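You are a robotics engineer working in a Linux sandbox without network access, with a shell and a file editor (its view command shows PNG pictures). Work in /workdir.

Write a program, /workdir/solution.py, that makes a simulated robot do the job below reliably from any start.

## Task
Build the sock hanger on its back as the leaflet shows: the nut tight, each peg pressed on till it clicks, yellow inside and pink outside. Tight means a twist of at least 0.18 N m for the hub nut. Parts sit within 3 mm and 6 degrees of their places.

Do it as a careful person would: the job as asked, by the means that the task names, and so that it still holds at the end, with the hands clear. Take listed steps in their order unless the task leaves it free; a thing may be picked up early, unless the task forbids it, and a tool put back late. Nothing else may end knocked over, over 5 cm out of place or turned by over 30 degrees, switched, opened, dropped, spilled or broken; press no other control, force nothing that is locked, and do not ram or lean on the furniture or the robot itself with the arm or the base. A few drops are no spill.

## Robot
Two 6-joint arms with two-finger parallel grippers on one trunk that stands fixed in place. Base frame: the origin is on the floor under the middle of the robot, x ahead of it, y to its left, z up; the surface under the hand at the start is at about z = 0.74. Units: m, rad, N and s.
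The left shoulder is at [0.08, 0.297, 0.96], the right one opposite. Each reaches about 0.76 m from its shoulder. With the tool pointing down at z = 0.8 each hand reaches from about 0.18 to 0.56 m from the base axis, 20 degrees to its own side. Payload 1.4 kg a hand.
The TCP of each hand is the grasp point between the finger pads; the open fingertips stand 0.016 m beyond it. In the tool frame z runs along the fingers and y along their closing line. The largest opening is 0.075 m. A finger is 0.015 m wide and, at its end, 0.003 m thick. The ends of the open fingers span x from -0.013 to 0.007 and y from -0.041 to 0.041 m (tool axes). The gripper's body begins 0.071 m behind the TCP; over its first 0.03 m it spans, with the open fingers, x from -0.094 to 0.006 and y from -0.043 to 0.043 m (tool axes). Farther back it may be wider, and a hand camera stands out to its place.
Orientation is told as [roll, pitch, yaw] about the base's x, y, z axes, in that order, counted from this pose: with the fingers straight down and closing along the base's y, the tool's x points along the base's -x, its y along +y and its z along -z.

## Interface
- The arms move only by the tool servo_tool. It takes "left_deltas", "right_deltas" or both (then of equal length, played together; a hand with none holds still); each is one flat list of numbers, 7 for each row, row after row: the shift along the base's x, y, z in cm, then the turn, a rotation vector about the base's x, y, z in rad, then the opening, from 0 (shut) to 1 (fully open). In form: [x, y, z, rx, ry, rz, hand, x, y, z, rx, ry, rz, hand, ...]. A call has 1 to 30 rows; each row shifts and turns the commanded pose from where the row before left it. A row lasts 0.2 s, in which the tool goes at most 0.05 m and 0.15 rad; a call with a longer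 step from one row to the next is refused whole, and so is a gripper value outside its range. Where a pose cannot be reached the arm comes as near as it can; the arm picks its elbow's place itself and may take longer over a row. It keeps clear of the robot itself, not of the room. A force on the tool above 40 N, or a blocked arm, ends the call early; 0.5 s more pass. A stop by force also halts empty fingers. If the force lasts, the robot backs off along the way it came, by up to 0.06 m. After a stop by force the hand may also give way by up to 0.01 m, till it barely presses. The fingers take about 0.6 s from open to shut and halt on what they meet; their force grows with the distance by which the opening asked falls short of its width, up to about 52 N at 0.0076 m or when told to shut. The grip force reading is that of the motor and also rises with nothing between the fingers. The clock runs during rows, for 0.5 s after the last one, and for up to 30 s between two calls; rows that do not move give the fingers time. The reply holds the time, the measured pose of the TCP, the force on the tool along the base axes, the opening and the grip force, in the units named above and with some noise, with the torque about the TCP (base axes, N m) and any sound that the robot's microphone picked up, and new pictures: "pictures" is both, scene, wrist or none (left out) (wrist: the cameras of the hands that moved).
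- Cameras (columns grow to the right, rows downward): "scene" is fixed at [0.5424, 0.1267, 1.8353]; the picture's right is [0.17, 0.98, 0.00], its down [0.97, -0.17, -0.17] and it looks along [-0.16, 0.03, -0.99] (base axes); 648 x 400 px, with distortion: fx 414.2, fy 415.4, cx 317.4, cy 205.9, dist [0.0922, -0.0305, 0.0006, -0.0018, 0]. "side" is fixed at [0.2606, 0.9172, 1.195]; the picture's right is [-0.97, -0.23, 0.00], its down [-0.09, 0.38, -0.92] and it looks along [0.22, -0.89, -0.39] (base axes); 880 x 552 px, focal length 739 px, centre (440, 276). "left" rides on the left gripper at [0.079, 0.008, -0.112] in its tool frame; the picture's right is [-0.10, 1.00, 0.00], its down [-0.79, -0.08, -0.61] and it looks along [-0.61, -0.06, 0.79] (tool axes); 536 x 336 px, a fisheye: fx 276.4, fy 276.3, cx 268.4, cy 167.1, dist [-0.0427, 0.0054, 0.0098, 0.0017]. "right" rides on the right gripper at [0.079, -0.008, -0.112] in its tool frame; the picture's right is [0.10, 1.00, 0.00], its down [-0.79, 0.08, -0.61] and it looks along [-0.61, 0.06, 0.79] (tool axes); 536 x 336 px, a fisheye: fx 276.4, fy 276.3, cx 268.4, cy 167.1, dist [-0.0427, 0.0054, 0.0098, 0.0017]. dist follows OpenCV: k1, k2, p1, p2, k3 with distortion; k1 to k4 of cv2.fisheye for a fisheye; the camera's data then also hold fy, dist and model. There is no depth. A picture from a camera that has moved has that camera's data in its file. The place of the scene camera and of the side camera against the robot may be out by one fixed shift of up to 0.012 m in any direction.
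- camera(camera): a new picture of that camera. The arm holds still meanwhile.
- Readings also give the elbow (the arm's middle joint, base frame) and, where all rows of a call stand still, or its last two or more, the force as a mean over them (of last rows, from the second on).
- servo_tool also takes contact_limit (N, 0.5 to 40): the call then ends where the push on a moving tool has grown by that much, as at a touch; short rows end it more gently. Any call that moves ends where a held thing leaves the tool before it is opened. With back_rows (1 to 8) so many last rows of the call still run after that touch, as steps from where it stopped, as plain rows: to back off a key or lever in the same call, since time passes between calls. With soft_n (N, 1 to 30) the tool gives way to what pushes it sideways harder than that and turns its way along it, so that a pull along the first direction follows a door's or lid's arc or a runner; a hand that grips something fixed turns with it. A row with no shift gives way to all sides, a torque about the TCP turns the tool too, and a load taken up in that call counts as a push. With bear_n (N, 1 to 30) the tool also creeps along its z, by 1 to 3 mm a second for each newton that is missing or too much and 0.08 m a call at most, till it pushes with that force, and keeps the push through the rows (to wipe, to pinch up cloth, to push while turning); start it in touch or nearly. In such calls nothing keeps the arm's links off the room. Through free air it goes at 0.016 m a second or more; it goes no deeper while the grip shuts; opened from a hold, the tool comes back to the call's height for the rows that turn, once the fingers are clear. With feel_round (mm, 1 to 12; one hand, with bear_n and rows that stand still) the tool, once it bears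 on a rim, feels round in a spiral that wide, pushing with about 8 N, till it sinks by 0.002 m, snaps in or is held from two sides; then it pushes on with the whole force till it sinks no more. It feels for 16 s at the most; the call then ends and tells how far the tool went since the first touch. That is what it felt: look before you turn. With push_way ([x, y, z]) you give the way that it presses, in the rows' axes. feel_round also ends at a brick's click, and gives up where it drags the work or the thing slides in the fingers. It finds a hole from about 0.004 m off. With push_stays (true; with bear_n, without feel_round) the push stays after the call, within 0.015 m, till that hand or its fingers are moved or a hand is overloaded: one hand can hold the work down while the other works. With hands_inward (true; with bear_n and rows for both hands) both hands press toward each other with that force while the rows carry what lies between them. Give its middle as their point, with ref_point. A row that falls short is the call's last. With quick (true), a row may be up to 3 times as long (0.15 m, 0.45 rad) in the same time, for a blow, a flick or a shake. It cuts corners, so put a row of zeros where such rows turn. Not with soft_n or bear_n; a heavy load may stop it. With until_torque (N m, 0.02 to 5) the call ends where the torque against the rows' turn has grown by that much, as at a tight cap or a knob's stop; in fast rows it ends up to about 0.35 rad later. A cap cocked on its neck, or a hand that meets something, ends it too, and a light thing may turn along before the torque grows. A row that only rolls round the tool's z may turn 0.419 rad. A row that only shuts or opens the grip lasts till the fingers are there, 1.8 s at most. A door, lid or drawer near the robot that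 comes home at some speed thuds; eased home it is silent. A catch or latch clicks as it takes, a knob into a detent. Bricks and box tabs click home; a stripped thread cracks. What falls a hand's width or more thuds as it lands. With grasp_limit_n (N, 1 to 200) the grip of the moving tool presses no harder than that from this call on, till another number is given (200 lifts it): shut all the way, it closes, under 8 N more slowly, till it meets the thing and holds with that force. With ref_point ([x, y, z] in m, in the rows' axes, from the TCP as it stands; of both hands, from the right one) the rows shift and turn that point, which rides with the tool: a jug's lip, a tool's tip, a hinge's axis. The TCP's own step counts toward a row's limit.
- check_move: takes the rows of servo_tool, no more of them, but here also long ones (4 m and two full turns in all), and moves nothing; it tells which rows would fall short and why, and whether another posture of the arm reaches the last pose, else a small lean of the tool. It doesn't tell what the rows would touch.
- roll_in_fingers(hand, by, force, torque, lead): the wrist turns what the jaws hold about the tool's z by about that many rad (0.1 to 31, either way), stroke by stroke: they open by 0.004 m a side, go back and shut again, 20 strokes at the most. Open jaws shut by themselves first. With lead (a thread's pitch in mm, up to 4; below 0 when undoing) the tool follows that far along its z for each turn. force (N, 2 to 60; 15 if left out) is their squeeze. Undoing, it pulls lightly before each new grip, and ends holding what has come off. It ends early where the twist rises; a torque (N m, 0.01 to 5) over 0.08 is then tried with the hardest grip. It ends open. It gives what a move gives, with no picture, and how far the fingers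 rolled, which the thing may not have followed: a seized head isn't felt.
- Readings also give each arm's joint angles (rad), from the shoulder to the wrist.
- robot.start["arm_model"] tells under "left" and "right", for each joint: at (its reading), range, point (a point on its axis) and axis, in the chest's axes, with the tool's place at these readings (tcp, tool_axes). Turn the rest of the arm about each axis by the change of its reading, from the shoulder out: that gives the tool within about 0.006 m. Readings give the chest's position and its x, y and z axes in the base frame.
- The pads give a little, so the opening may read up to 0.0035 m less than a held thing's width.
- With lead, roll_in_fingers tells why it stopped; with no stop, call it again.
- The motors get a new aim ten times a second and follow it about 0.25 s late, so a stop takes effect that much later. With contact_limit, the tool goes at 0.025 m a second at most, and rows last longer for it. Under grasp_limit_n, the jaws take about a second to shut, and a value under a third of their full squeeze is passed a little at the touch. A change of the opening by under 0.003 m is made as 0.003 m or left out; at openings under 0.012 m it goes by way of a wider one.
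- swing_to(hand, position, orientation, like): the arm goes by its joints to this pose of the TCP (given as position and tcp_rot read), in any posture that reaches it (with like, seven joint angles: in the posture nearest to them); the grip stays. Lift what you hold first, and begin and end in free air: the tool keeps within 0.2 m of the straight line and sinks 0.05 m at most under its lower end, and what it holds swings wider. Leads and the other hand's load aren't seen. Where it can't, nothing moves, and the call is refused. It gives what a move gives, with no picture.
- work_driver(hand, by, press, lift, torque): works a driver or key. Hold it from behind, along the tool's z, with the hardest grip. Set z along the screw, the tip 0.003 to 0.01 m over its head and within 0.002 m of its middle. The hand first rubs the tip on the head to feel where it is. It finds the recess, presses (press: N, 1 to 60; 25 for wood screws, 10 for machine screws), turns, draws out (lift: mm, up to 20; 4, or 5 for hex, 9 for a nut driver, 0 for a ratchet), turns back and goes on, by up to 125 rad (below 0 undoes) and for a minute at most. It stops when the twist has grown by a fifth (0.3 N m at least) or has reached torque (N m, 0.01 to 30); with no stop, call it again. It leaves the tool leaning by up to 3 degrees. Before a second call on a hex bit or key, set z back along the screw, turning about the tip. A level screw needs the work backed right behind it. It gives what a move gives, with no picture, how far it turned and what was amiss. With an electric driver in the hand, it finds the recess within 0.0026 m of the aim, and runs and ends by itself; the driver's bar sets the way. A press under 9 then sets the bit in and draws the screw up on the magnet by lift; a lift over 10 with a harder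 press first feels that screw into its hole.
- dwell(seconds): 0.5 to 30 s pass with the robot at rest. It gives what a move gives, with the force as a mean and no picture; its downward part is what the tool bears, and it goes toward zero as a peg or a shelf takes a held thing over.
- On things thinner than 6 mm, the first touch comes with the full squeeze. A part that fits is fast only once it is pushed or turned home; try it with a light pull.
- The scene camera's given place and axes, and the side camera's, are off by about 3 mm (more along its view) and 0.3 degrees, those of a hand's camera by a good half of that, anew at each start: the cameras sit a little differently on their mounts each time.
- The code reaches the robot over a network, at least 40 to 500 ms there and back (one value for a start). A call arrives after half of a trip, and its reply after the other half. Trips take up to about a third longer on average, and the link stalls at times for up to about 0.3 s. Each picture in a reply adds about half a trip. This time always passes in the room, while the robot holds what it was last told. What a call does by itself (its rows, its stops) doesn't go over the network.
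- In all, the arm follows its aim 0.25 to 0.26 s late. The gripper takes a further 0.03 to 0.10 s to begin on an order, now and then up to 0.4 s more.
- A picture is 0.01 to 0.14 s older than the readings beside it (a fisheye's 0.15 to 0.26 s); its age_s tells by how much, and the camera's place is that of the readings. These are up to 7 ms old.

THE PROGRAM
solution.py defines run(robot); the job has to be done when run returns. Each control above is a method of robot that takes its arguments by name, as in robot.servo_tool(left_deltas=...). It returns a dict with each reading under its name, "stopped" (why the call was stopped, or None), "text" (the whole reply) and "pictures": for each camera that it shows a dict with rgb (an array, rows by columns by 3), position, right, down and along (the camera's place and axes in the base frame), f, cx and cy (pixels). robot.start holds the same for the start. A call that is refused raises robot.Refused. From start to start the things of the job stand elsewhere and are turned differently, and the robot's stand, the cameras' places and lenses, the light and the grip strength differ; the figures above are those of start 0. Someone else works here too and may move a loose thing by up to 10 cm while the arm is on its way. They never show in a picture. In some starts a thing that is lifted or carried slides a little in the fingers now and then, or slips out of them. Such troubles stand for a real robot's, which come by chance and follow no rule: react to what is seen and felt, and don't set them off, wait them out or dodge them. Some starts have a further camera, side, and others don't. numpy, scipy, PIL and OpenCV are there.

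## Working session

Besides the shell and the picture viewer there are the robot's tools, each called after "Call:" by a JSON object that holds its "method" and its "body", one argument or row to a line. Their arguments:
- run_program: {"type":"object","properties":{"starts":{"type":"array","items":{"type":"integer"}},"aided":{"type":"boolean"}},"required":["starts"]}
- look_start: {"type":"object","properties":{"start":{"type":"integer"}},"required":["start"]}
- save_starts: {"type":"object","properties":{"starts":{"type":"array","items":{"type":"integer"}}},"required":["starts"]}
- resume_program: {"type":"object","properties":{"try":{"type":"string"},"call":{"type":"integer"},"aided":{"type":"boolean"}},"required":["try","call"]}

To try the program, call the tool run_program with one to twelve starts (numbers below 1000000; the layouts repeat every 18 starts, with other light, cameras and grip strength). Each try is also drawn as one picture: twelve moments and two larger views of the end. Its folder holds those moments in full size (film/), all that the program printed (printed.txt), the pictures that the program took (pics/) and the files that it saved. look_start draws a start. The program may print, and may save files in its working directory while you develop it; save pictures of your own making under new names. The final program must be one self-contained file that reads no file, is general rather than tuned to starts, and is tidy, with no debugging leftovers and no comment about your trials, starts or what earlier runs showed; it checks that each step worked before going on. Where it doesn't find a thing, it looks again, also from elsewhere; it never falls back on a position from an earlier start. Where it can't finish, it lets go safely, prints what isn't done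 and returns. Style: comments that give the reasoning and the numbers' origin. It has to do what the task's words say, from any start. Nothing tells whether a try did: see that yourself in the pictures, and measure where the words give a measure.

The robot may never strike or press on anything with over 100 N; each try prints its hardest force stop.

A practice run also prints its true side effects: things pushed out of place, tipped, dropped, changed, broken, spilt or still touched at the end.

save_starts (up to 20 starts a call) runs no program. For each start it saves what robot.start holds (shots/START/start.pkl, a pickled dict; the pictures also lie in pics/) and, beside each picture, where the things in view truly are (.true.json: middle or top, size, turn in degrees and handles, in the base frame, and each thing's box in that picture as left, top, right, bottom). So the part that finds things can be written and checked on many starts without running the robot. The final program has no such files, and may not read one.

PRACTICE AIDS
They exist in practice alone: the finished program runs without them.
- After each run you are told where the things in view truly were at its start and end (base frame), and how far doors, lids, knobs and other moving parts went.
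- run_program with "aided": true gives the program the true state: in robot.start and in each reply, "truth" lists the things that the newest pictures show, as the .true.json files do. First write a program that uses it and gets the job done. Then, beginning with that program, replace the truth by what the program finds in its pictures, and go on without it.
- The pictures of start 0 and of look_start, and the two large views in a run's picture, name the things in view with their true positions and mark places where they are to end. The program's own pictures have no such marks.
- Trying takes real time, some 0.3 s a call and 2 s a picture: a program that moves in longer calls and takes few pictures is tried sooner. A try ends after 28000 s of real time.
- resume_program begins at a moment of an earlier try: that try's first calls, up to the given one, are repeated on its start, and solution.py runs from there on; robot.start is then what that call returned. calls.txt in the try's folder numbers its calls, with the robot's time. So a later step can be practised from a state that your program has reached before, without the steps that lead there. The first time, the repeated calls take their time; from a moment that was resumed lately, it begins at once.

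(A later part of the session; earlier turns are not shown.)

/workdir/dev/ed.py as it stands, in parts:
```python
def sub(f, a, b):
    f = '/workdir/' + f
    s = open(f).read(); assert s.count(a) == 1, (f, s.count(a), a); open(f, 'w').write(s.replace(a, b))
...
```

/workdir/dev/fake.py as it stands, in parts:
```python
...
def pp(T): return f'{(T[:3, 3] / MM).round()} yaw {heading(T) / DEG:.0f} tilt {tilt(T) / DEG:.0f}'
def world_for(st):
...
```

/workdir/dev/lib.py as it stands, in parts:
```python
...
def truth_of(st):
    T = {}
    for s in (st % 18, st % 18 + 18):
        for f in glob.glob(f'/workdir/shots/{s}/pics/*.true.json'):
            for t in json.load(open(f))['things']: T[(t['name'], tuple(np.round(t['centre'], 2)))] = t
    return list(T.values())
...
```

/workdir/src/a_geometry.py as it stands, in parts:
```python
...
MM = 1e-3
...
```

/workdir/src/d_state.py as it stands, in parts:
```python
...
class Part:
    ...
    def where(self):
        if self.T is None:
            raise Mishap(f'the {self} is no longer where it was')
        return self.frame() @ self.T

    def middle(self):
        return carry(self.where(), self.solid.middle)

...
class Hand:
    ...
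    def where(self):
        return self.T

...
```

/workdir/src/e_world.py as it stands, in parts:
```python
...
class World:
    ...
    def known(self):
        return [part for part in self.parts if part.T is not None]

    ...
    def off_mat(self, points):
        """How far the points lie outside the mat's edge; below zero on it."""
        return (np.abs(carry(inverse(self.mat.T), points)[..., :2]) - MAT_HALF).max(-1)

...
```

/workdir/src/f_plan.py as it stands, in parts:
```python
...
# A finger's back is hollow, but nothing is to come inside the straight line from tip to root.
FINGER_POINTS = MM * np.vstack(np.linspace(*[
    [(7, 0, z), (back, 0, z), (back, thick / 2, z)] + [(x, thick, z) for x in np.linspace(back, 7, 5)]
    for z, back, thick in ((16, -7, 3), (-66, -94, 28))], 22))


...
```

```bash
cd /workdir/dev; cat > z.py <<'EOF'
from ed import *
sub(F, '''FINGER_POINTS = MM * np.vstack(np.linspace(*[
    [(7, 0, z), (back, 0, z), (back, thick / 2, z)] + [(x, thick, z) for x in np.linspace(back, 7, 5)]
    for z, back, thick in ((16, -7, 3), (-66, -94, 28))], 22))''', '''FINGER_POINTS = MM * np.vstack(np.linspace(*[
    [(7, 0, z), (back, 0, z), (back, thick / 2, z)]
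    + [(x, thick, z) for x in np.linspace(back, 7, 5)]
    for z, back, thick in ((16, -7, 3), (-66, -94, 28))], 22))''')
EOF
python z.py; sed -n 60,205p ../src/f_plan.py; cat ../src/g_skills.py
```

```text
                for a in (90, -90) for x in (50, 96) for z, cost in ((5, 0), (STEP, 2))]),
    hook=Grips(*[(UPRIGHT, 29.5, 6, [way], 12.7, way / 360) for way in ACROSS],
               (UPRIGHT, 29.5, STEP, ACROSS, 12.7, 2),
               *[(on_bow(a), 0, 1.5, ACROSS, 12, DETOUR) for a in (-90, -45, 0, 45)]),
    disc=Grips((UPRIGHT, 0, 4.5, ANY_WAY, 29.4, 0)),
    nut=Grips((UPRIGHT, 0, 3, ANY_WAY, 25.6, 0)),
    # A peg's foot shows well below the fingers only if the tool leans toward the camera's side.
    # A fallen peg is taken aslant, so that the tool leans the other way once the peg stands.
    peg=Grips((UPRIGHT, 0, 38, ACROSS, 10.8, 0), (UPRIGHT, 0, 38, (90, 270), 14.3, 0),
              *[(pose(z * MM * Z) @ inverse(rest), 0, -4, ACROSS, width, abs(z - 38) / 20)
                for z, tapered in ((22, 18), (38, 15), (52, 13))
                for rest, width in ((ON_EDGE, 10.8), (ON_FACE, tapered))], fit=(-0.35, -0.1)))

# Where the fingers close round a bar to swing it on its pin: the farther out, the more exactly.
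FAR_GRIPS = dict(arm=Grips((UPRIGHT, 112, 4, ACROSS, 12.7, 0), (UPRIGHT, 85, 4, ACROSS, 12.7, 0.5)),
                 hook=Grips((on_bow(-90), 0, 2.5, ACROSS, 12, 0)))

# The turns about its own upright axis that leave a part the same.
SPINS = {kind: turn(Z, np.arange(n) * 2 * np.pi / n)
         for kind, n in dict(hub=1, arm=1, hook=1, disc=18, nut=18, peg=2).items()}


def cells(points):
    k = np.rint((points[..., :2] - GRID[0, 0, :2]) / CELL).astype(int)
    return np.clip(k[..., 0], 0, GRID.shape[0] - 1), np.clip(k[..., 1], 0, GRID.shape[1] - 1)


def widened(heights, margin):
    size = 2 * int(margin / CELL) + 1
    return cv2.dilate(heights, cv2.getStructuringElement(cv2.MORPH_ELLIPSE, (size, size)))


def reach_cost(hand, T, rise=HOVER):
    """Low where the arm has room in all joints, there and above, and the tool is about upright."""
    room = np.minimum(hand.solve(T)[1], hand.solve(raised(T, rise))[1])
    return np.where(room > 0.02, 0.1 / (np.abs(room) + 0.05) + 2 * (1 + T[..., 2, 2]), np.inf)


class Relief:
    """How high things stand, as the world is now: the ground, bulky things and the parts."""

    def __init__(self, world, but=None):
        self.world = world
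        self.ground = np.float32(world.ground(GRID))
        parts = np.zeros_like(self.ground)
        parts[cells(world.pins)] = MAT_TOP + 0.01
        for part in world.known():
            if part is not but and not part.holder():
                points = carry(part.where(), SKINS[part.kind])
                np.maximum.at(parts, cells(points), np.float32(points[:, 2]))
        # Beyond the mat's middle, what is neither bare nor small is the leaflet's easel, which
        # rises at 55 degrees, or the basket, whose rim is 8 cm up.
        covered = ~world.bare & (world.off_mat(GRID) > 0) & (GRID[..., 0] > world.mat.T[0, 3])
        covered &= distance_to(parts > 0) * CELL > 0.012
        depth = distance_to(distance_to(distance_to(~covered) * CELL > 0.04) * CELL > 0.04) * CELL
        bulky = np.where(depth > 0, TABLE_TOP + np.clip(0.03 + 1.6 * depth, 0.08, 0.33), 0)
        # The beam that the arms stand on, with the 3 cm that the robot keeps off it by itself.
        beam = 0.865 * (GRID[..., 0] < 0.175) * (np.abs(GRID[..., 1]) < 0.47)
        self.things = np.float32(np.max([parts, bulky, beam], 0))
        self.tight = widened(np.maximum(self.ground, self.things), 4 * MM)
        self.wide = np.maximum(self.tight, widened(self.things, 14 * MM))

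    def grip_costs(self, hand, grips, poses):
        """For each pose of a part and each grip, the cost of having the hand there."""
        T = poses[..., None, :, :] @ grips.T
        costs = reach_cost(hand, T)
        for width in np.unique(grips.width):
            some = np.isfinite(costs) & (grips.width == width)
            points = gripper_points(width + Grips.ROOM)
            costs[some] += np.concatenate([self._crowding(carry(chunk, points)) for chunk
                                           in np.array_split(T[some], 1 + some.sum() // 300)])
        return costs

    def pick_costs(self, hand, part):
        grips = GRIPS[part.kind]
        return self.grip_costs(hand, grips, part.where()) + grips.cost + part.spoilt[hand]

    def mount_costs(self, hand, kind, target):
        """For each grip, the cost of mounting such a part there, turned as suits best."""
        return self.grip_costs(hand, GRIPS[kind], target @ SPINS[kind]).min(0) + GRIPS[kind].unfit

    def _crowding(self, points):
        at, z = cells(points), points[..., 2]
        near = (z < np.where(self.wide[at] > MAT_TOP + MM, self.wide[at] + 0.008, 0)).any(-1)
        return np.where((z < self.tight[at] - MM).any(-1), np.inf, 0.7 * near)

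    def clear(self, T, points, margin):
        points = carry(T, points)
        return (points[..., 2] > self.wide[cells(points)] + margin).all(-1)

    def route(self, hand, T, points):
        """A path of the joints to a pose: straight up as far as need be, across, and down."""
        def line(a, b):
            return np.linspace(a, b, int(np.abs(b - a).max() / 0.012) + 2)

        def climb(start, level):
            return hand.solve(raised(start, np.linspace(0, max(0, level - start[2, 3]), 30)))[0]

        for vias in ([], [hand.home]):
            for level in np.arange(0.78, 1.05, 0.02):
                up, down = climb(hand.T, level), climb(T, level)
                corners = [up[-1], *vias, down[-1]]
                across = np.vstack([line(a, b) for a, b in zip(corners, corners[1:])])
                if self.clear(hand.tool_at(across[::2]), points, 0.015).all():
                    return [up, across, down[::-1]]
        raise Mishap('there is no free way for the hand')

    def free_spots(self, kind, keep_off, count, rest=UPRIGHT):
        """Places where a part can lie flat, on the mat or the table, with room for the fingers."""
        x, y, angle = np.random.default_rng(1).uniform(-1, 1, (3, 12000))
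        centres = self.world.mat.T[:3, 3] + np.c_[0.2 * x - 0.06, 0.4 * y, 0 * x]
        T = pose(centres) @ turn(Z, np.pi * angle) @ rest @ pose(-SOLIDS[kind].middle)
        points = carry(T, SPARSE_SKINS[kind][::7])
        off = self.world.off_mat(points)
        taken = (self.things > 0) | (widened(self.things, 0.012) > MAT_TOP + 0.05)
        taken[cells(keep_off)] = True
        board = np.abs(self.world.off_mat(GRID)) < 0.012  # the mat's wooden edge is ground too
        free = distance_to(taken | ~(self.world.bare | board)) * CELL
        level = (off.max(1) < -6 * MM) | (off.min(1) > 8 * MM)
        T = T[level & (free[cells(points)].min(1) > 0.02)][:count]
        return self.world.set_down(SOLIDS[kind], T)


class Plan:
    """The cheapest hand, grip and target for moving a part in one go."""

    def __init__(self, relief, part, targets, target_costs=0, grip_costs=0):
        self.part, self.origin, self.cost, grips = part, part.where(), np.inf, GRIPS[part.kind]
        for hand in relief.world.hands:
            pick = relief.pick_costs(hand, part) + grip_costs
            if np.isfinite(pick).any() and len(targets):
                costs = pick + relief.grip_costs(hand, grips, targets)
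                costs += np.reshape(target_costs, (-1, 1))
                if costs.min() < self.cost:
                    self.index, self.number = np.unravel_index(costs.argmin(), costs.shape)
                    self.cost, self.hand, self.target = costs.min(), hand, targets[self.index]
                    self.grip, self.width = grips.T[self.number], grips.width[self.number]

    def spoil(self):
        """Makes this grip, and those within about 20 degrees of it, dearer from now on."""
        alike = np.linalg.norm(GRIPS[self.part.kind].T - self.grip, axis=(1, 2)) < 0.5
        self.part.spoilt[self.hand] += 0.7 * alike


# -------------------------------------------------------------------- looking, taking and putting

class Worker:
    """What the hands can do with any part."""
    CLOSE_LOOK = 0.21  # from here the longest part just fits in above the fingers
    # The left hand's first looks, which overlap to cover its half: from the mat's middle, and yaw.
    SURVEY = [(-0.08, 0.3, 0.2), (0.1, 0.33, 0.3), (0.1, 0.1, -0.55), (-0.11, 0.1, 0)]

    def __init__(self, robot):
        self.robot, self.world = robot, World(robot)
        self.hands, self.active, self.plan = self.world.hands, None, None

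    def held(self, hand):
        return next((part for part in self.world.known() if part.carrier is hand), None)

    def bulk(self, hand):
        """Points all over a gripper and what it carries, in the tool's frame."""
        return np.vstack([gripper_points(max(hand.opening, hand.width))] + [
            carry(inverse(hand.T) @ part.where(), SPARSE_SKINS[part.kind])
            for part in self.world.known() if part.holder() is hand])

    def move(self, hand, steps, rest=0, **options):
        """Plays rows that should meet nothing unforeseen."""
        reply = hand.play(steps, rest, **options)
        self.check_grip(hand)
        if reply['stopped']:
            raise Mishap(f'the {hand.name} arm was stopped: {reply["stopped"]}')
        return reply

    def check_grip(self, hand):
        part = self.held(hand)
        if part and hand.width < 7 * MM:  # the thinnest grip reads 10 mm
            self.world.drop(part)
            raise Mishap(f'the {part} slipped out')

    def settle(self, hand, T, within=2 * MM, at=np.zeros(3), pace=0.008, tries=5):
        """Goes straight to a pose, then corrects till that point of the tool is near enough.

        The joints stick and then jump by about 1 mm, so full corrections would overshoot.
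        """
        for _ in range(tries):
            miss = carry(T, at) - carry(hand.T, at)
            if (np.linalg.norm(miss / within) < 1
                    and np.linalg.norm(rotvec(T[:3, :3] @ hand.T[:3, :3].T)) < DEG):
                return
            share = 1 if np.linalg.norm(miss) > 2.5 * MM else 0.6
            self.move(hand, share * hand.steps_to(T, pace))
            # On the way down through free air the force reads 3 N at most.
            if miss[2] < 0 and hand.force[2] > 8 and not self.held(hand):
                if hand.T[2, 3] > T[2, 3] + 3 * MM:
                    raise Mishap('the fingers have come down on something')
                T = raised(T, hand.T[2, 3] - T[2, 3] + MM)  # they are on the ground, which will do
        if np.linalg.norm((carry(T, at) - carry(hand.T, at)) / (within + 4 * MM)) > 1:
            raise Mishap(f'the {hand.name} arm falls short')

    def go(self, hand, T):
        """Goes through free air to a pose, with the other arm out of the way."""
        if self.active not in (None, hand):
            self.park()
        self.active = hand
        self.move(hand, hand.steps_along(*Relief(self.world).route(hand, T, self.bulk(hand))))

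    def park(self):
        if self.active:
            self.go(self.active, self.active.parked)
        self.active = None

    def above(self, T, least):
        """The pose raised by at least that much, and till the fingers can open without touching."""
        T = raised(T, least + np.arange(0, 0.08, 0.005))
        return T[Relief(self.world).clear(T, FINGER_SWEEP, 0.008).argmax()]

    def set_fingers(self, hand, opening):
        hand.opening = opening
        self.move(hand, [], rest=1)

    def open_wide(self, hand):
        """Takes the fingers out of the picture's middle, having first risen clear of the pegs."""
        if hand.opening < Hand.FULL_OPENING:
            self.settle(hand, self.above(hand.T, 0), 4 * MM)
            self.set_fingers(hand, Hand.FULL_OPENING)

    def look(self, hand):
        for _ in range(3):
            view = View(self.move(hand, [], rest=1, pictures='wrist')['pictures'][hand.name])
            if self.world.align(view, hand):
                break
        return self.world.see(view, hand)

    def look_at(self, spot, distance, hands=None, yaw=0):
        """Looks at a spot from about that far, if a free hand can get there."""
        # 17 degrees off the tool's axis is the middle of what the fingers leave of the picture.
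        ahead = Hand.CAMERA + distance * (rot(-17 * DEG * Y) @ Z)
        yaws, leans = np.meshgrid(np.arange(-1.2, 1.21, 0.2), np.arange(-0.15, 0.7, 0.1))
        T = (pose(spot) @ turn(Z, yaws.ravel()) @ turn(-Y, leans.ravel()) @ pose(R=DOWN)
             @ pose(-ahead))
        relief, points = Relief(self.world), gripper_points(Hand.FULL_OPENING)
        wish = np.where(relief.clear(T, points, 0.015), 0.5 * np.abs(yaws.ravel() - yaw), np.inf)
        options = [(reach_cost(hand, T, 0) + wish + 0.3 * (hand is not self.active), hand)
                   for hand in hands or self.hands if not self.held(hand)]
        costs, hand = min(options, key=lambda option: option[0].min())
        if np.isfinite(costs.min()):
            self.open_wide(hand)
            self.go(hand, T[costs.argmin()])
            return self.look(hand)
        return {}

    def survey(self):
        """Finds the mat from overhead, then lets each hand look over its half of it.

        Seeing the same things from several sides also shows each arm's errors.
        """
        for hand in self.hands:  # they start well above the table
            path = np.linspace(hand.q, hand.solve(hand.parked)[0], 150)
            self.move(hand, hand.steps_along(path))
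        for _ in range(3):
            view = View(self.robot.camera(camera='scene')['pictures']['scene'])
            if self.world.find_mat(view):
                break
        else:
            raise Mishap('the mat is not to be seen')
        self.world.note_bare_ground(view)
        for hand in self.hands:
            for x, y, yaw in self.SURVEY:
                self.look_at(self.world.mat.T[:3, 3] + [x, y * hand.side, 0], 0.31, [hand],
                             yaw * hand.side)
        self.world.surveyed = True

    def find_missing(self):
        """Looks all over the table, first where they were last seen, till all parts are known."""
        world = self.world
        for yaw in (0, 0.7, -0.7):
            spots = [world.mat.T[:3, 3] + [x, y, 0] for x in (-0.18, -0.06, 0.06, 0.18)
                     for y in np.arange(-0.4, 0.41, 0.16)]
            spots += [np.r_[spot[:2], MAT_TOP] for spot in world.last_seen.values()]
            while spots and world.missing():
                # Most promising is what has shown neither bare ground nor a known thing.
                strange = ~world.bare & (Relief(world).wide < MAT_TOP + MM) & world.on_table()
                promise = np.array([strange[np.linalg.norm(GRID - spot, axis=2) < 0.1].mean()
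                                    for spot in spots])
                if world.missing()[0] in world.last_seen:
                    promise -= np.linalg.norm(spots - world.last_seen[world.missing()[0]], axis=1)
                self.look_at(spots.pop(promise.argmax()), 0.27, yaw=yaw)
        if world.missing():
            raise Mishap('not to be found: ' + ', '.join(f'{c} {k}' for k, c in world.missing()))

    def inspect(self, part):
        """Makes sure from close by how a part lies, each time from another side."""
        for _ in range(2):
            if part.T is not None and part.clearest < 0.8 / self.CLOSE_LOOK:
                yaw = (0, 0.7, -0.7)[part.inspections % 3]
                self.look_at(part.middle(), self.CLOSE_LOOK, yaw=yaw)
                part.inspections += 1

    def shut_on(self, hand, part, width):
        self.set_fingers(hand, 0)
        if abs(hand.width + MM - width) > 3 * MM:  # the pads give by about 1 mm
            part.clearest = 0
            raise Mishap(f'the fingers shut to {hand.width / MM:.0f} mm on the {part}')

    def take(self, plan):
        """Picks a part up, and with a mounted one the hanger.

        Returns False, with nothing touched, if it turns out to lie otherwise.
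        """
        self.plan, hand, part = plan, plan.hand, plan.part
        load = self.world.hub if part.carrier else part
        planned = part.where() @ plan.grip
        self.open_wide(hand)
        self.go(hand, self.above(planned, HOVER))
        load.loosen(self.world.doubt(load, load.T, 2, 2))  # so the close looks count the most
        for height in (0.018, 0):  # a look from each level, since the part may be moved meanwhile
            fit = self.look(hand).get(part)
            if part.T is None:
                return False
            T = part.where() @ plan.grip
            change = twist_between(planned, T, planned[:3, 3])
            if np.linalg.norm(change[:3]) > 0.012 or np.linalg.norm(change[3:]) > 15 * DEG:
                return False
            if height:
                if not (fit and fit.fair):
                    part.clearest = 0
                    raise Mishap(f'the {part} is not clearly seen')
                self.set_fingers(hand, plan.width + Grips.ROOM)
            self.settle(hand, raised(T, height), 1.2 * MM)
        self.shut_on(hand, part, plan.width)
        # The fingers centre the part and turn its faces to theirs; the rest stays as it was seen.
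        gripped = inverse(part.where() @ plan.grip) @ load.where()
        load.give_to(hand)
        load.loosen(spread([0.5, 2, 0.5], [2, 1, 3]), np.zeros(3))
        load.tie(gripped, spread([10, 0.4, 10], [1, 20, 1]), np.zeros(3))
        self.settle(hand, raised(hand.T, 0.025), 6 * MM)
        return True

    def look_at_load(self, part):
        """Looks at a held part, which may have slid in the fingers, and at what is below it."""
        fits = self.look(part.carrier)
        if not fits[part].fair:
            raise Mishap(f'the {part} is not clearly seen in the fingers')
        return fits

    def let_go(self, hand, height=0.04):
        """Opens just wide enough to clear the part, and draws up between the pads' planes."""
        hand.opening = min(hand.width + 12 * MM, Hand.FULL_OPENING)
        rise = hand.T[:3, 1] * hand.T[2, 1]  # a finger that is below the other is to stay put
        hand.play([np.r_[3 * MM * rise, 0, 0, 0]] * 2)
        self.move(hand, hand.steps_to(pose(height * unit(Z - rise)) @ hand.T, 0.015))

    def press(self, hand, force, rest):
        """Pushes straight down. The robot may end such a call by itself, which is no mishap."""
        reply = hand.play([], rest, bear_n=force, push_way=[0, 0, -1])
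        self.check_grip(hand)
        return reply

    def look_back(self, hand):
        """Looks at what the hand has just left."""
        self.open_wide(hand)
        return self.look(hand)

    def put_down(self, target):
        """Lays down what was last taken. It may have slid in the fingers, so the way is felt."""
        hand = self.plan.hand
        self.go(hand, raised(target, 0.035) @ self.plan.grip)
        self.press(hand, 3, 20)
        load = self.held(hand)
        load.give_to(None)
        load.strayed = False
        self.world.lay(load, 3, 4)
        self.let_go(hand)
        self.look_back(hand)
```

```bash
cd /workdir/dev; cat build.py; cat fake.py | head -120; cat main3.py; cat rec.py
```

```text
"""build.py [extra files...]: joins src/*.py (and dev extras) into solution.py"""
import sys, glob
files = sorted(glob.glob('/workdir/src/[a-z]_*.py')) + sys.argv[1:]
open('/workdir/solution.py', 'w').write(''.join(open(f).read() for f in files))
"""Smoke test: an ideal kinematic robot, no vision."""
from t_survey import *
import os, collections
class Good:
    good, seen, support = True, 1, 1
class Kin:
    Refused = KeyError
    def __init__(s, job): s.job, s.t, s.calls, s.last, s.ctx = job, 0, 0, {'t': 0}, None
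    def n(s): return s.calls
    def servo_tool(s, pictures=None, bear_n=None, until_torque=None, **kw):
        job = s.job; hand = job.hands[0] if 'left_deltas' in kw else job.hands[1]
        rows = np.reshape(kw[hand.name + '_deltas'], (-1, 7)); s.t += 0.2 * len(rows) + 0.8; s.calls += 1
        assert 1 <= len(rows) <= 30 and np.linalg.norm(rows[:, :3], axis=1).max() <= 5 and np.linalg.norm(rows[:, 3:6], axis=1).max() <= 0.15, rows
        assert 0 <= rows[:, 6].min() and rows[:, 6].max() <= 1, rows
        T = hand.reading.copy(); r = dict(stopped=None, t=s.t, pictures={hand.name: None})
        for row in rows: T = pose(T[:3, 3] + row[:3] / 100, rot(row[3:6]) @ T[:3, :3])
        part = job.held(hand)
        if bear_n and part and not np.abs(rows[:, :6]).any():
            m = s.ctx
            if m and m.part is part:
                off = np.linalg.norm((inverse(m.carrier.where() @ m.seat) @ part.where())[:2, 3])
                goal = 0 if off > 2 * MM else dict(peg=2 * MM if bear_n < 15 else 7.9 * MM, nut=3.5 * MM).get(part.kind, m.entry)
                if part.kind == 'peg' and bear_n > 15 and off <= 2 * MM: r['heard'] = 'snap'
                T = raised(T, m.depth() - goal)
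            else:
                W = part.where(); T = raised(T, (job.world.set_down(part.solid, W) - W)[2, 3])
        if until_torque and until_torque < 1:
            nut = job.mounted('nut')[0]
            if nut.T[2, 3] < nut.seat[2, 3] + 0.2 * MM: T = hand.reading; r['stopped'] = 'torque'
        fix = inverse(hand.linkage.forward(hand.q)) @ hand.reading
        q, room = hand.linkage.solve(T @ inverse(fix), np.zeros(6))
        if room < 0: print('   (short', hand.name, round(float(room), 3), T[:3, 3], q, [f.name for f in traceback.extract_stack()[-8:-2]], ')')
        T = hand.linkage.forward(q) @ fix
        width = rows[-1, 6] * 0.075
        if width == 0: width = (job.plan.width if job.plan.part.carrier in (None, hand) or job.plan.part.kind != 'nut' or True else 0) - MM if not s.screwing else 24.6 * MM
        n = hand.name
        r.update({n + '_joint angles': np.insert(q, 2, 0), n + '_position': T[:3, 3], n + '_tcp_rot': Rotation.from_matrix(T[:3, :3] @ DOWN.T).as_euler('xyz'), n + '_width': width, n + '_wrist_force': [0, 0, 0]})
        s.last = r; return r
def pp(T): return f'{(T[:3, 3] / MM).round()} yaw {heading(T) / DEG:.0f} tilt {tilt(T) / DEG:.0f}'
def world_for(st):
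    path = f'/workdir/v/world_{st}.pkl'
    if not os.path.exists(path) or os.environ.get('FRESH'):
        if os.path.exists(f'/workdir/runs/007_start{st}'): w = survey(f'007_start{st}')
        else:
            start = pickle.load(open(f'/workdir/shots/{st + 18 * (st == 7)}/start.pkl', 'rb')); w = World(Fake(start))
            v = View(start['pictures']['scene']); assert w.find_mat(v); w.note_bare_ground(v)
            w.bare |= (w.off_mat(GRID) < 0.0) | ((w.off_mat(GRID) < 0.13) & (GRID[..., 0] < w.mat.T[0, 3]) & (GRID[..., 0] > 0.16))
            for t in truth_of(st):
                p = next(p for p in w.parts if p.sort == kind_of(t) and p.T is None); p.T = pose_of(t); w.lay(p, 1, 1)
        w.robot = None
        for h in w.hands: h.robot = None
        with open(path, 'wb') as f: _P(f).dump((0, w))
    w = restore(None, path); w.pins = np.zeros((0, 3))
    for p in w.parts + [w.mat]: p.strayed = False; p.inspections = 0
    return w
def _pid(s, o):
    if isinstance(o, Solid): return ('solid', [k for k, v in SOLIDS.items() if v is o][0])
    if isinstance(o, type) and globals().get(o.__name__) is o: return ('class', o.__name__)
import lib; _P, _U = lib._P, lib._U
def trial(st, verbose=False, fail=()):
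    w = world_for(st)
    for t in truth_of(st):
        if kind_of(t) in w.missing() and min(np.linalg.norm(p.middle() - t['centre']) for p in w.known()) > 0.03:
            p = next(p for p in w.parts if p.sort == kind_of(t) and p.T is None); p.T = pose_of(t); w.lay(p, 1, 1)
    job = Job.__new__(Job)
    World0 = lib.World; lib.World = lambda robot: w
    try: job.__init__(None)
    finally: lib.World = World0
    robot = job.robot = w.robot = Kin(job); robot.screwing = False; w.surveyed = True
    for h in w.hands: h.robot = robot
    count = collections.Counter(); saved = []
    def patch(cls, name, f):
        old = getattr(cls, name); saved.append((cls, name, old)); setattr(cls, name, lambda s, *a, **k: f(old, s, *a, **k))
    def look(old, s, hand):
        count['look'] += 1
        for p in w.known():
            p.clearest = 9
            if p.carrier is None and p.kind == 'arm' and 0.4 < tilt(p.T) < 0.7: p.T = p.T @ turn(X, -np.arctan2(p.T[2, 1], p.T[2, 2])); w.lay(p, 1, 1)
        return {p: Good for p in w.known()}
    patch(Worker, 'look', look)
    def take(old, s, p):
        count['take'] += 1; robot.ctx = None
        if verbose or p.cost > 5 or p.part.carrier: print(f'  take {p.part} {p.hand.name} cost {p.cost:.1f} at {pp(p.part.where())} lean {180 - tilt(p.grip) / DEG:.0f} w {p.width / MM:.0f} to {pp(p.target)}')
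        return old(s, p)
    patch(Worker, 'take', take)
    def init(old, s, *a): old(s, *a); robot.ctx = s
    patch(Mounting, '__init__', init)
    def engage(old, s):
        count['mount'] += 1
        if count['mount'] in fail: s.approach(); raise Mishap('test')
        return old(s)
    patch(Mounting, 'engage', engage)
    def stroke(old, s, **k):
        robot.screwing = True; count['stroke'] += 1; count['angle'] = round(s.angle, 1)
        try: return old(s, **k)
        finally: robot.screwing = False
    patch(Screwing, 'stroke', stroke)
    def rd(old, s):
        old(s)
        if not job.corrections:
            for arm in job.mounted('arm'): arm.T = arm.seat @ turn(Z, 3 * DEG)
    patch(Screwing, 'run_down', rd)
    def sn(old, s, arm):
        n = robot.calls; old(s, arm); arm.T = arm.seat.copy(); count['straightened'] += robot.calls > n
    patch(Job, 'straighten', sn)
    def ma(old, s, part, target=None):
        count['aside ' + part.kind + ('' if target is None else '+')] += 1; return old(s, part, target)
    patch(Job, 'move_aside', ma)
    t0 = time.time()
    try: undone = job.build(); job.leave()
    except Exception: undone = traceback.format_exc()[-900:]
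    finally:
        for cls, name, old in saved[::-1]: setattr(cls, name, old)
    print(st, f'mat x {w.mat.T[0, 3]:.2f}', undone, f'sim {robot.t:.0f} calls {robot.calls} cpu {time.time() - t0:.0f}', dict(count), flush=True)
    return job
if __name__ == '__main__':
    for st in sys.argv[1:]: trial(int(st), len(sys.argv) == 2, eval(os.environ.get('FAIL', '()')))

import glob
def find_snapshot(t):
    if t <= 0: return None
    for d in sorted(glob.glob('/workdir/runs/*/snap'))[::-1]:
        try: times = {l.split()[0]: float(l.split()[1]) for l in open(d[:-4] + 'calls.txt')}
        except OSError: continue
        for f in os.listdir(d):
            if abs(times.get(f[:-4], -9) - t) < 0.051: print('from', d[14:-5], f); return d + '/' + f
    print('NO SNAPSHOT'); raise SystemExit
_run = run
def run(robot):
    robot = Rec(robot); say = instrument(robot)
    path = find_snapshot(robot.start['t']); job = path and restore(robot, path)
    fm = Job.find_missing
    def fm2(s):
        snapshot(robot, s); return fm(s)
    Job.find_missing = fm2
    mi = Mishap.__init__
    Mishap.__init__ = lambda s, *a: (say('MISHAP', *a), mi(s, *a))[1]
    st = Screwing.stroke
    def st2(s, undo=False):
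        r = st(s, undo); say('stroke', s.hand.name, f'{s.angle:.1f} lean {180 - tilt(s.grip) / DEG:.0f}', undo, r, f'z {(s.nut.T - s.nut.seat)[2, 3] / MM:.1f}', say.err(s.nut), [round(heading(inverse(p.seat) @ p.T) / DEG, 1).item() for p in s.job.world.hanger() if p.kind in ("arm", "hook")]); return r
    Screwing.stroke = st2
    sn = Job.straighten
    def sn2(s, bar):
        a = heading(inverse(bar.seat) @ bar.T) / DEG; sn(s, bar); say(f'straighten {bar} {a:.1f} -> {heading(inverse(bar.seat) @ bar.T) / DEG:.1f}')
    Job.straighten = sn2
    try:
        if job:
            job.__dict__.update({k: v for k, v in Job(robot).__dict__.items() if k not in job.__dict__}); PREP(job)
            undone = job.build(); job.leave(); print(undone)
        else: _run(robot)
    except Exception: print(traceback.format_exc()[-600:])
    finally: robot.save()
def PREP(job): pass

import pickle, time, traceback, os
np.set_printoptions(precision=2, suppress=True, linewidth=170)
class Stop(Exception): pass
class Rec:
    """Dev: records all calls."""
    def __init__(s, robot):
        s.robot, s.start, s.Refused, s.log, s.base = robot, robot.start, robot.Refused, [], 0
        s.log.append(('start', {}, s.pack(robot.start))); s.last = robot.start
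    def pack(s, r):
        r = dict(r); r['pictures'] = {k: dict(v, rgb=cv2.imencode('.png', v['rgb'])[1].tobytes()) for k, v in r.get('pictures', {}).items()}
        return r
    def __getattr__(s, name):
        def call(**kw):
            r = getattr(s.robot, name)(**kw); s.log.append((name, kw, s.pack(r))); s.last = r if 't' in r else s.last; return r
        return call
    def n(s): return s.base + len(s.log) - 1
    def save(s): pickle.dump(s.log, open('log.pkl', 'wb'))
class _P(pickle.Pickler):
    def persistent_id(s, o):
        if isinstance(o, Rec): return ('robot',)
        if isinstance(o, Solid): return ('solid', [k for k, v in SOLIDS.items() if v is o][0])
        if isinstance(o, type) and globals().get(o.__name__) is o and o.__module__ == Rec.__module__: return ('class', o.__name__)
class _U(pickle.Unpickler):
    def persistent_load(s, p): return s.robot if p[0] == 'robot' else SOLIDS[p[1]] if p[0] == 'solid' else globals()[p[1]]
def snapshot(robot, obj):
    os.makedirs('snap', exist_ok=True)
    with open(f'snap/{robot.n()}.pkl', 'wb') as f: _P(f).dump((robot.last['t'], obj))
def restore(robot, path):
    u = _U(open(path, 'rb')); u.robot = robot; t, obj = u.load()
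    if robot is not None:
        robot.base = int(os.path.basename(path)[:-4])
        if abs(t - robot.start['t']) > 0.01: print('SNAPSHOT TIME', t, robot.start['t'])
    return obj
def overlay(w, view, hand, scale=2, parts=None):
    im = cv2.resize((255 * (view.rgb / 255) ** 0.8).astype(np.uint8), None, fx=scale, fy=scale, interpolation=cv2.INTER_CUBIC)
    for p in parts or w.known():
        e = Edges(view, p.solid, p.where(), w.blockers(view, hand, p.where(), p))
        for px, ol in zip(e.pixels, e.outline):
            cv2.circle(im, tuple(int(v) for v in ((px + 0.5) * scale - 0.5) * 16), 8, (255, 0, 0) if ol else (255, 120, 0), -1, cv2.LINE_AA, 4)
    return im
def instrument(robot):
    os.makedirs('ov', exist_ok=True)
    trace = open('trace.txt', 'w', buffering=1)
    def say(*a): print(f'[{robot.n()} t{robot.last["t"]:.0f}]', *a, file=trace)
    see = World.see
    def see2(w, view, hand):
        t0 = time.time(); fits = see(w, view, hand)
        cv2.imwrite(f'ov/{robot.n():04d}.jpg', overlay(w, view, hand)[..., ::-1])
        say('  see', hand.name, f'{time.time() - t0:.1f}s', ' '.join(f'{p.colour[0]}{p.kind}{"*" if p.carrier is hand else ""}:{f.seen:.1f}/{f.support:.2f}' for p, f in fits.items() if f.seen > 0), 'missing', len(w.known()), w.missing()[:3])
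        return fits
    World.see = see2
    def wrapm(cls, name, desc):
        f = getattr(cls, name)
        def g(s, *a, **k):
            say(name, desc(s, *a, **k)); return f(s, *a, **k)
        setattr(cls, name, g)
    def pp(T): return f'{T[:3, 3] / MM} yaw {heading(T) / DEG:.0f} tilt {tilt(T) / DEG:.0f}'
    wrapm(Worker, 'take', lambda s, p: f'{p.part} {p.hand.name} cost {p.cost:.1f} at {pp(p.part.where())} lean {180 - tilt(p.grip) / DEG:.0f} w {p.width / MM:.0f} to {pp(p.target)}')
    wrapm(Worker, 'put_down', lambda s, T: f'{s.plan.part} {pp(T)}')
    wrapm(Worker, 'look_at', lambda s, spot, d, *a, **k: f'{spot} {d}')
    def truth(p):
        ts = robot.last.get('truth', []); ts = ts['things'] if isinstance(ts, dict) else ts
        c = [t for t in ts if p.kind == [k for k in ('nut', 'peg', 'arm', 'hub', 'hook', 'disc') if k in t['name']][0]]
        t = min(c, key=lambda t: np.linalg.norm(t['centre'] - p.middle()), default=None)
        return t if t and np.linalg.norm(t['centre'] - p.middle()) < 0.04 else None
    def err(p):
        t = truth(p)
        if t is None: return None
        dy = wrap((t['yaw'] + (90 if p.kind == 'hub' else 0)) * DEG - heading(p.where()))
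        if p.kind == 'peg': dy = wrap(2 * dy) / 2
        return np.r_[(t['centre'] - p.middle()) / MM, 0 if p.kind in ('disc', 'nut') else dy / DEG, t['tilt'] - tilt(p.where()) / DEG]
    ctx = {}
    def rel():
        part, carrier, seat = ctx['m']; d = inverse(carrier.where() @ seat) @ part.where()
        return f'{d[:3, 3] / MM} rot {rotvec(d[:3, :3]) / DEG}'
    init = Mounting.__init__
    def init2(s, job, *a): ctx['m'] = a; init(s, job, *a)
    Mounting.__init__ = init2
    lal = Worker.look_at_load
    def lal2(s, part):
        try: return lal(s, part)
        finally:
            if part.T is not None:
                a, b = err(part), err(ctx['m'][1]) if 'm' in ctx and ctx['m'][0] is part else None
                say('    inhand', part.T[:3, 3] / MM, 'err', a, 'carrier err', b, 'REL', None if a is None or b is None else (ctx['m'][1].where() @ ctx['m'][2])[:3, :3].T @ (a - b)[:3])
    Worker.look_at_load = lal2
    press = Mounting.press
    def press2(s, force, *a, **o):
        ctx['m'] = s.part, s.carrier, s.seat; before = rel().split('rot')[0]
        t0 = robot.last['t']; press(s, force, *a, **o); r = robot.last
        say('PRESS', s.part.kind, force, before, '->', rel(), f'depth {s.depth() / MM:.1f} f {s.hand.force[2]:.1f}', extra(r))
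    Mounting.press = press2
    rop = Mounting.rest_on_pin
    def rop2(s):
        a = s.part.T[:3, 3] / MM; rop(s); say('   gauge', s.part.T[:3, 3] / MM - a, f'left {s.depth() / MM:.1f}')
    Mounting.rest_on_pin = rop2
    regain = World._regain
    def regain2(w, view, hand):
        a = w.hub.T; regain(w, view, hand)
        if a is not w.hub.T: say('REGAIN', pp(a), '->', pp(w.hub.T))
    World._regain = regain2
    say.err, say.pp, say.rel, say.ctx = err, pp, rel, ctx
    return say
def extra(r): return {k[-22:]: (r[k][20:110] if k == 'stopped' else r[k]) for k in r if not k.startswith(('left_', 'right_', 'chest', 'text', 'pic', 'truth')) and k != 't' and r[k] is not None and 'allow a turn' not in k}
```

```bash
cd /workdir/dev; sed -i 's/    good, seen, support = True, 1, 1/    good, fair, seen, support = True, True, 1, 1/' fake.py; head -20 lib.py; (timeout 560 python fake.py 0 1 2 3 4 5 6 7 8 > /tmp/f1.txt 2>&1 &) ; timeout 560 python fake.py 9 10 11 12 13 14 15 16 17 > /tmp/f2.txt 2>&1; sleep 10; cat /tmp/f1.txt /tmp/f2.txt | cut -c1-260
```

```text
import glob, pickle, json, sys, time
for _f in sorted(glob.glob('/workdir/src/[a-z]_*.py')): exec(compile(open(_f).read(), _f, 'exec'))
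exec(compile(open('/workdir/dev/rec.py').read(), 'rec.py', 'exec'))
def unpack(r):
    r = dict(r); r['pictures'] = {k: dict(v, rgb=cv2.imdecode(np.frombuffer(v['rgb'], np.uint8), 1)) for k, v in r['pictures'].items()}; return r
def load_log(run): return pickle.load(open(f'/workdir/runs/{run}/log.pkl', 'rb'))
class Fake:
    def __init__(s, start): s.start = start
def truth_of(st):
    T = {}
    for s in (st % 18, st % 18 + 18):
        for f in glob.glob(f'/workdir/shots/{s}/pics/*.true.json'):
            for t in json.load(open(f))['things']: T[(t['name'], tuple(np.round(t['centre'], 2)))] = t
    return list(T.values())
def kind_of(t):
    n = t['name']; kind = [k for k in ('nut', 'peg', 'arm', 'hub', 'hook', 'disc') if k in n][0]
    return kind, dict(nut='red', arm='white', disc='white', hub='teal', hook='teal').get(kind) or n.split()[0]
def pose_of(t):
    kind = kind_of(t)[0]; R = turn(Z, (t['yaw'] + (90 if kind == 'hub' else 0)) * DEG)
    return pose([*t['centre'][:2], t['foot_top_z'][0]]) @ R @ pose(-SOLIDS[kind].middle * [1, 1, 0])
  take red nut left cost -9.9 at [445.  36. 777.] yaw -60 tilt 0 lean 9 w 26 to [445.  36. 777.] yaw -150 tilt 0
  take red nut left cost -9.9 at [445.  36. 777.] yaw -150 tilt 0 lean 9 w 26 to [445.  36. 777.] yaw 120 tilt 0
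0 mat x 0.46 [] sim 1028 calls 510 cpu 36 {'look': 132, 'aside arm': 1, 'take': 21, 'mount': 15, 'aside arm+': 1, 'aside disc+': 1, 'stroke': 16, 'angle': 3.5, 'straightened': 4}
   (short left -0.083 [ 0.41 -0.04  0.86] [0.75 1.09 0.65 1.31 1.52 0.03] ['<lambda>', 'engage', 'engage', 'approach', 'go', 'move'] )
  take red nut right cost -9.7 at [444. -87. 777.] yaw -90 tilt 0 lean 9 w 26 to [444. -87. 777.] yaw 0 tilt 0
   (short left -0.07 [ 0.41 -0.04  0.86] [0.75 1.08 0.66 1.3  1.52 0.03] ['<lambda>', 'engage', 'engage', 'approach', 'go', 'move'] )
  take red nut right cost -9.7 at [444. -87. 777.] yaw 0 tilt 0 lean 9 w 26 to [444. -87. 777.] yaw 90 tilt 0
1 mat x 0.46 [] sim 989 calls 486 cpu 34 {'look': 126, 'take': 19, 'mount': 15, 'aside nut+': 1, 'stroke': 16, 'angle': 3.5, 'straightened': 4}
2 mat x 0.41 [] sim 985 calls 478 cpu 33 {'look': 123, 'take': 18, 'mount': 15, 'aside hook+': 1, 'aside disc+': 1, 'stroke': 16, 'angle': 3.5, 'straightened': 4}
3 mat x 0.36 [] sim 960 calls 470 cpu 31 {'look': 120, 'take': 17, 'mount': 15, 'aside nut+': 1, 'stroke': 16, 'angle': 3.5, 'straightened': 4}
  take teal hook right cost 9.2 at [ 605. -200.  747.] yaw -89 tilt 0 lean 26 w 12 to [405. -66. 747.] yaw -46 tilt 0
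  take red nut left cost -15.2 at [498.  99. 777.] yaw -40 tilt 0 lean 9 w 26 to [497. 100. 777.] yaw 140 tilt 0
   (short right -0.069 [0.46 0.05 0.86] [ 0.73  1.08  0.66  1.11  1.54 -0.12] ['<lambda>', 'engage', 'engage', 'approach', 'go', 'move'] )
  take red nut left cost -3.4 at [498. 100. 777.] yaw 140 tilt 0 lean 17 w 26 to [497. 100. 777.] yaw -130 tilt 0
   (short right -0.069 [0.46 0.05 0.86] [ 0.73  1.08  0.66  1.11  1.54 -0.12] ['<lambda>', 'engage', 'engage', 'approach', 'go', 'move'] )
   (short right -0.07 [0.42 0.02 0.89] [ 0.73  1.01  0.66  1.33  1.55 -0.12] ['<lambda>', 'engage', 'engage', 'approach', 'go', 'move'] )
  take red nut left cost -20.9 at [497. 100. 777.] yaw -130 tilt 0 lean 0 w 26 to [497. 100. 777.] yaw 50 tilt 0
   (short right -0.07 [0.42 0.02 0.89] [ 0.73  1.01  0.66  1.33  1.55 -0.13] ['<lambda>', 'engage', 'engage', 'approach', 'go', 'move'] )
4 mat x 0.51 [] sim 1149 calls 559 cpu 46 {'look': 144, 'take': 25, 'mount': 15, 'aside arm+': 3, 'aside hook+': 1, 'aside disc+': 1, 'aside nut+': 1, 'stroke': 16, 'angle': 3.5, 'straightened': 4}
  take teal hook right cost 9.2 at [ 610. -195.  747.] yaw -89 tilt 0 lean 26 w 12 to [454. -23. 747.] yaw -57 tilt 0
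   (short right -0.086 [0.45 0.05 0.86] [ 0.72  1.09  0.65  1.16  1.54 -0.05] ['<lambda>', 'engage', 'engage', 'approach', 'go', 'move'] )
  take red nut left cost -9.4 at [502. 106. 777.] yaw -40 tilt 0 lean 17 w 26 to [502. 105. 777.] yaw -130 tilt 0
   (short right -0.086 [0.45 0.05 0.86] [ 0.72  1.09  0.65  1.16  1.55 -0.05] ['<lambda>', 'engage', 'engage', 'approach', 'go', 'move'] )
  take red nut left cost -15.7 at [502. 106. 777.] yaw -130 tilt 0 lean 0 w 26 to [502. 105. 777.] yaw 50 tilt 0
   (short right -0.087 [0.42 0.01 0.89] [ 0.72  1.02  0.65  1.37  1.55 -0.06] ['<lambda>', 'engage', 'engage', 'approach', 'go', 'move'] )
  take red nut left cost -3.6 at [502. 106. 777.] yaw 50 tilt 0 lean 17 w 26 to [502. 105. 777.] yaw 140 tilt 0
5 mat x 0.52 [] sim 1086 calls 532 cpu 42 {'take': 23, 'look': 137, 'mount': 15, 'aside arm+': 2, 'aside disc': 1, 'aside hook+': 1, 'stroke': 16, 'angle': 3.5, 'straightened': 4}
6 mat x 0.42 [] sim 961 calls 461 cpu 32 {'look': 117, 'take': 16, 'mount': 15, 'stroke': 16, 'angle': 3.5, 'straightened': 4}
   (short left -0.08 [ 0.42 -0.1   0.86] [0.84 1.08 0.65 1.11 1.59 0.06] ['<lambda>', 'engage', 'engage', 'approach', 'go', 'move'] )
  take red nut right cost -3.7 at [ 457. -138.  777.] yaw -70 tilt 0 lean 9 w 26 to [ 457. -138.  777.] yaw 20 tilt 0
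   (short left -0.08 [ 0.42 -0.1   0.86] [0.84 1.08 0.65 1.11 1.59 0.06] ['<lambda>', 'engage', 'engage', 'approach', 'go', 'move'] )
   (short left -0.08 [ 0.38 -0.06  0.89] [0.84 1.01 0.65 1.33 1.58 0.06] ['<lambda>', 'engage', 'engage', 'approach', 'go', 'move'] )
  take red nut right cost -9.8 at [ 457. -138.  777.] yaw 20 tilt 0 lean 9 w 26 to [ 457. -138.  777.] yaw 110 tilt 0
   (short left -0.08 [ 0.38 -0.06  0.89] [0.84 1.01 0.65 1.33 1.58 0.06] ['<lambda>', 'engage', 'engage', 'approach', 'go', 'move'] )
7 mat x 0.47 [] sim 1041 calls 511 cpu 38 {'look': 132, 'take': 21, 'mount': 15, 'aside arm+': 1, 'aside disc+': 1, 'aside nut+': 1, 'stroke': 16, 'angle': 3.5, 'straightened': 4}
Trying again, since the white arm is out of reach.
Trying again, since the white arm is out of reach.
Trying again, since the white arm is out of reach.
Trying again, since the white arm is out of reach.
Trying again, since the white arm is out of reach.
Trying again, since the white arm is out of reach.
Trying again, since the white arm is out of reach.
Trying again, since the white arm is out of reach.
Trying again, since the white arm is out of reach.
Trying again, since the white arm is out of reach.
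9 mat x 0.37 ['put in the four arms', 'put in the hook', 'put on the clamp disc', 'put on the nut', 'tighten the nut', 'press on the yellow pegs', 'press on the pink pegs', 'look the hanger over'] sim 164 calls 82 cpu 17 {'look': 31, 'take': 5, 'mount': 3, 'as
10 mat x 0.41 [] sim 972 calls 477 cpu 36 {'look': 123, 'take': 18, 'mount': 15, 'aside arm+': 1, 'aside nut+': 1, 'stroke': 16, 'angle': 3.5, 'straightened': 4}
11 mat x 0.42 [] sim 1035 calls 504 cpu 39 {'look': 129, 'take': 20, 'mount': 15, 'aside arm+': 3, 'aside hook': 1, 'stroke': 16, 'angle': 3.5, 'straightened': 4}
  take red nut right cost -9.8 at [445. -30. 777.] yaw -10 tilt 0 lean 17 w 26 to [445. -29. 777.] yaw 80 tilt 0
12 mat x 0.46 [] sim 1029 calls 503 cpu 38 {'look': 129, 'take': 20, 'aside arm+': 1, 'mount': 15, 'aside hook': 1, 'aside nut+': 1, 'stroke': 16, 'angle': 3.5, 'straightened': 4}
13 mat x 0.35 [] sim 973 calls 482 cpu 33 {'look': 123, 'aside arm': 1, 'take': 18, 'mount': 15, 'aside nut+': 1, 'stroke': 16, 'angle': 3.5, 'straightened': 4}
14 mat x 0.42 [] sim 950 calls 457 cpu 31 {'look': 117, 'take': 16, 'mount': 15, 'stroke': 16, 'angle': 3.5, 'straightened': 4}
15 mat x 0.42 [] sim 962 calls 470 cpu 32 {'look': 120, 'take': 17, 'mount': 15, 'aside arm+': 1, 'stroke': 16, 'angle': 3.5, 'straightened': 4}
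16 mat x 0.36 [] sim 970 calls 469 cpu 32 {'look': 120, 'take': 17, 'mount': 15, 'aside hook': 1, 'stroke': 16, 'angle': 3.5, 'straightened': 4}
  take red nut right cost -9.8 at [434. -27. 777.] yaw -170 tilt 0 lean 9 w 26 to [434. -27. 777.] yaw -79 tilt 0
17 mat x 0.45 [] sim 957 calls 465 cpu 30 {'look': 120, 'take': 17, 'mount': 15, 'stroke': 16, 'angle': 3.5, 'straightened': 4}
```

```bash
cd /workdir/dev; tail -3 /tmp/f1.txt | cut -c1-260; timeout 500 python fake.py 9 2>&1 | cut -c1-300; cat > z.py <<'EOF'
from fake import *
w = world_for(9)
print('mat', pp(w.mat.T))
for p in w.known(): print(p, pp(p.where()), (p.middle()/MM).round(), round(float(w.off_mat(p.middle()))/MM))
for t in truth_of(9): print(t['name'], np.round(t['centre'], 3), t['yaw'], t.get('tilt'))
EOF
python z.py
```

```text
  take red nut right cost -9.8 at [ 457. -138.  777.] yaw 20 tilt 0 lean 9 w 26 to [ 457. -138.  777.] yaw 110 tilt 0
   (short left -0.08 [ 0.38 -0.06  0.89] [0.84 1.01 0.65 1.33 1.58 0.06] ['<lambda>', 'engage', 'engage', 'approach', 'go', 'move'] )
7 mat x 0.47 [] sim 1041 calls 511 cpu 38 {'look': 132, 'take': 21, 'mount': 15, 'aside arm+': 1, 'aside disc+': 1, 'aside nut+': 1, 'stroke': 16, 'angle': 3.5, 'straightened': 4}
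  take teal hub left cost 0.3 at [435.  88. 747.] yaw 92 tilt 0 lean 9 w 16 to [390. -21. 747.] yaw 90 tilt 0
  take white arm left cost 0.8 at [265. 174. 747.] yaw 0 tilt 0 lean 0 w 13 to [371. -40. 747.] yaw -135 tilt 0
  take white arm right cost 1.5 at [ 215. -163.  747.] yaw -4 tilt 0 lean 0 w 13 to [371.  -1. 747.] yaw 135 tilt 0
  take white arm left cost 3.2 at [268.  42. 753.] yaw -123 tilt 9 lean 17 w 13 to [376. 133. 747.] yaw 171 tilt 0
  take white arm left cost 1.6 at [376. 132. 747.] yaw 171 tilt 0 lean 9 w 13 to [409.  -1. 747.] yaw 45 tilt 0
Trying again, since the white arm is out of reach.
Trying again, since the white arm is out of reach.
Trying again, since the white arm is out of reach.
Trying again, since the white arm is out of reach.
Trying again, since the white arm is out of reach.
Trying again, since the white arm is out of reach.
Trying again, since the white arm is out of reach.
Trying again, since the white arm is out of reach.
Trying again, since the white arm is out of reach.
Trying again, since the white arm is out of reach.
9 mat x 0.37 ['put in the four arms', 'put in the hook', 'put on the clamp disc', 'put on the nut', 'tighten the nut', 'press on the yellow pegs', 'press on the pink pegs', 'look the hanger over'] sim 164 calls 82 cpu 14 {'look': 31, 'take': 5, 'mount': 3, 'aside arm+': 11}
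mat [372.  -1. 747.] yaw 0 tilt 0
teal hub [435.  88. 747.] yaw 92 tilt 0 [435.  88. 766.] -76
white arm [265. 174. 747.] yaw 0 tilt 0 [329. 175. 759.] -99
white arm [268.  42. 753.] yaw -123 tilt 9 [232. -12. 759.] 0
white arm [ 215. -163.  747.] yaw -4 tilt 0 [ 279. -168.  759.] -46
white arm [ 251. -249.  747.] yaw 2 tilt 0 [ 315. -246.  759.] -82
white disc [457. 240. 747.] yaw -1 tilt 0 [457. 240. 753.] -53
red nut [265. 302. 747.] yaw -1 tilt 0 [265. 302. 754.] -35
yellow peg [385. 345. 747.] yaw 87 tilt 0 [385. 345. 781.] -65
yellow peg [324. 284. 747.] yaw 90 tilt 0 [324. 284. 781.] -95
yellow peg [ 330. -286.  747.] yaw 94 tilt 0 [ 330. -286.  781.] -96
pink peg [324. 345. 747.] yaw 91 tilt 0 [324. 345. 781.] -64
pink peg [385. 285. 747.] yaw 92 tilt 0 [385. 285. 781.] -125
pink peg [ 330. -347.  747.] yaw 94 tilt 0 [ 330. -347.  781.] -64
pink peg [ 388. -286.  747.] yaw 72 tilt 0 [ 388. -286.  781.] -125
hanger hub [0.43 0.09 0.77] 2.0 0
hanger arm [ 0.23 -0.01  0.76] -123.0 9
hanger arm [0.32 0.17 0.76] 0.0 0
hanger arm [ 0.27 -0.17  0.76] -5.0 0
hanger arm [ 0.31 -0.25  0.76] -178.0 0
hanger hook [ 0.46 -0.24  0.76] -90.0 0
clamp disc [0.45 0.24 0.75] -178.0 0
hub nut [0.26 0.3  0.75] -2.0 0
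yellow hanger peg [0.32 0.28 0.78] -90.0 0
yellow hanger peg [0.38 0.34 0.78] -90.0 0
yellow hanger peg [ 0.32 -0.28  0.78] -90.0 0
yellow hanger peg [ 0.38 -0.34  0.78] -90.0 0
pink hanger peg [0.38 0.28 0.78] -90.0 0
pink hanger peg [0.32 0.34 0.78] -90.0 0
pink hanger peg [ 0.38 -0.28  0.78] -90.0 0
pink hanger peg [ 0.32 -0.34  0.78] -90.0 0
```

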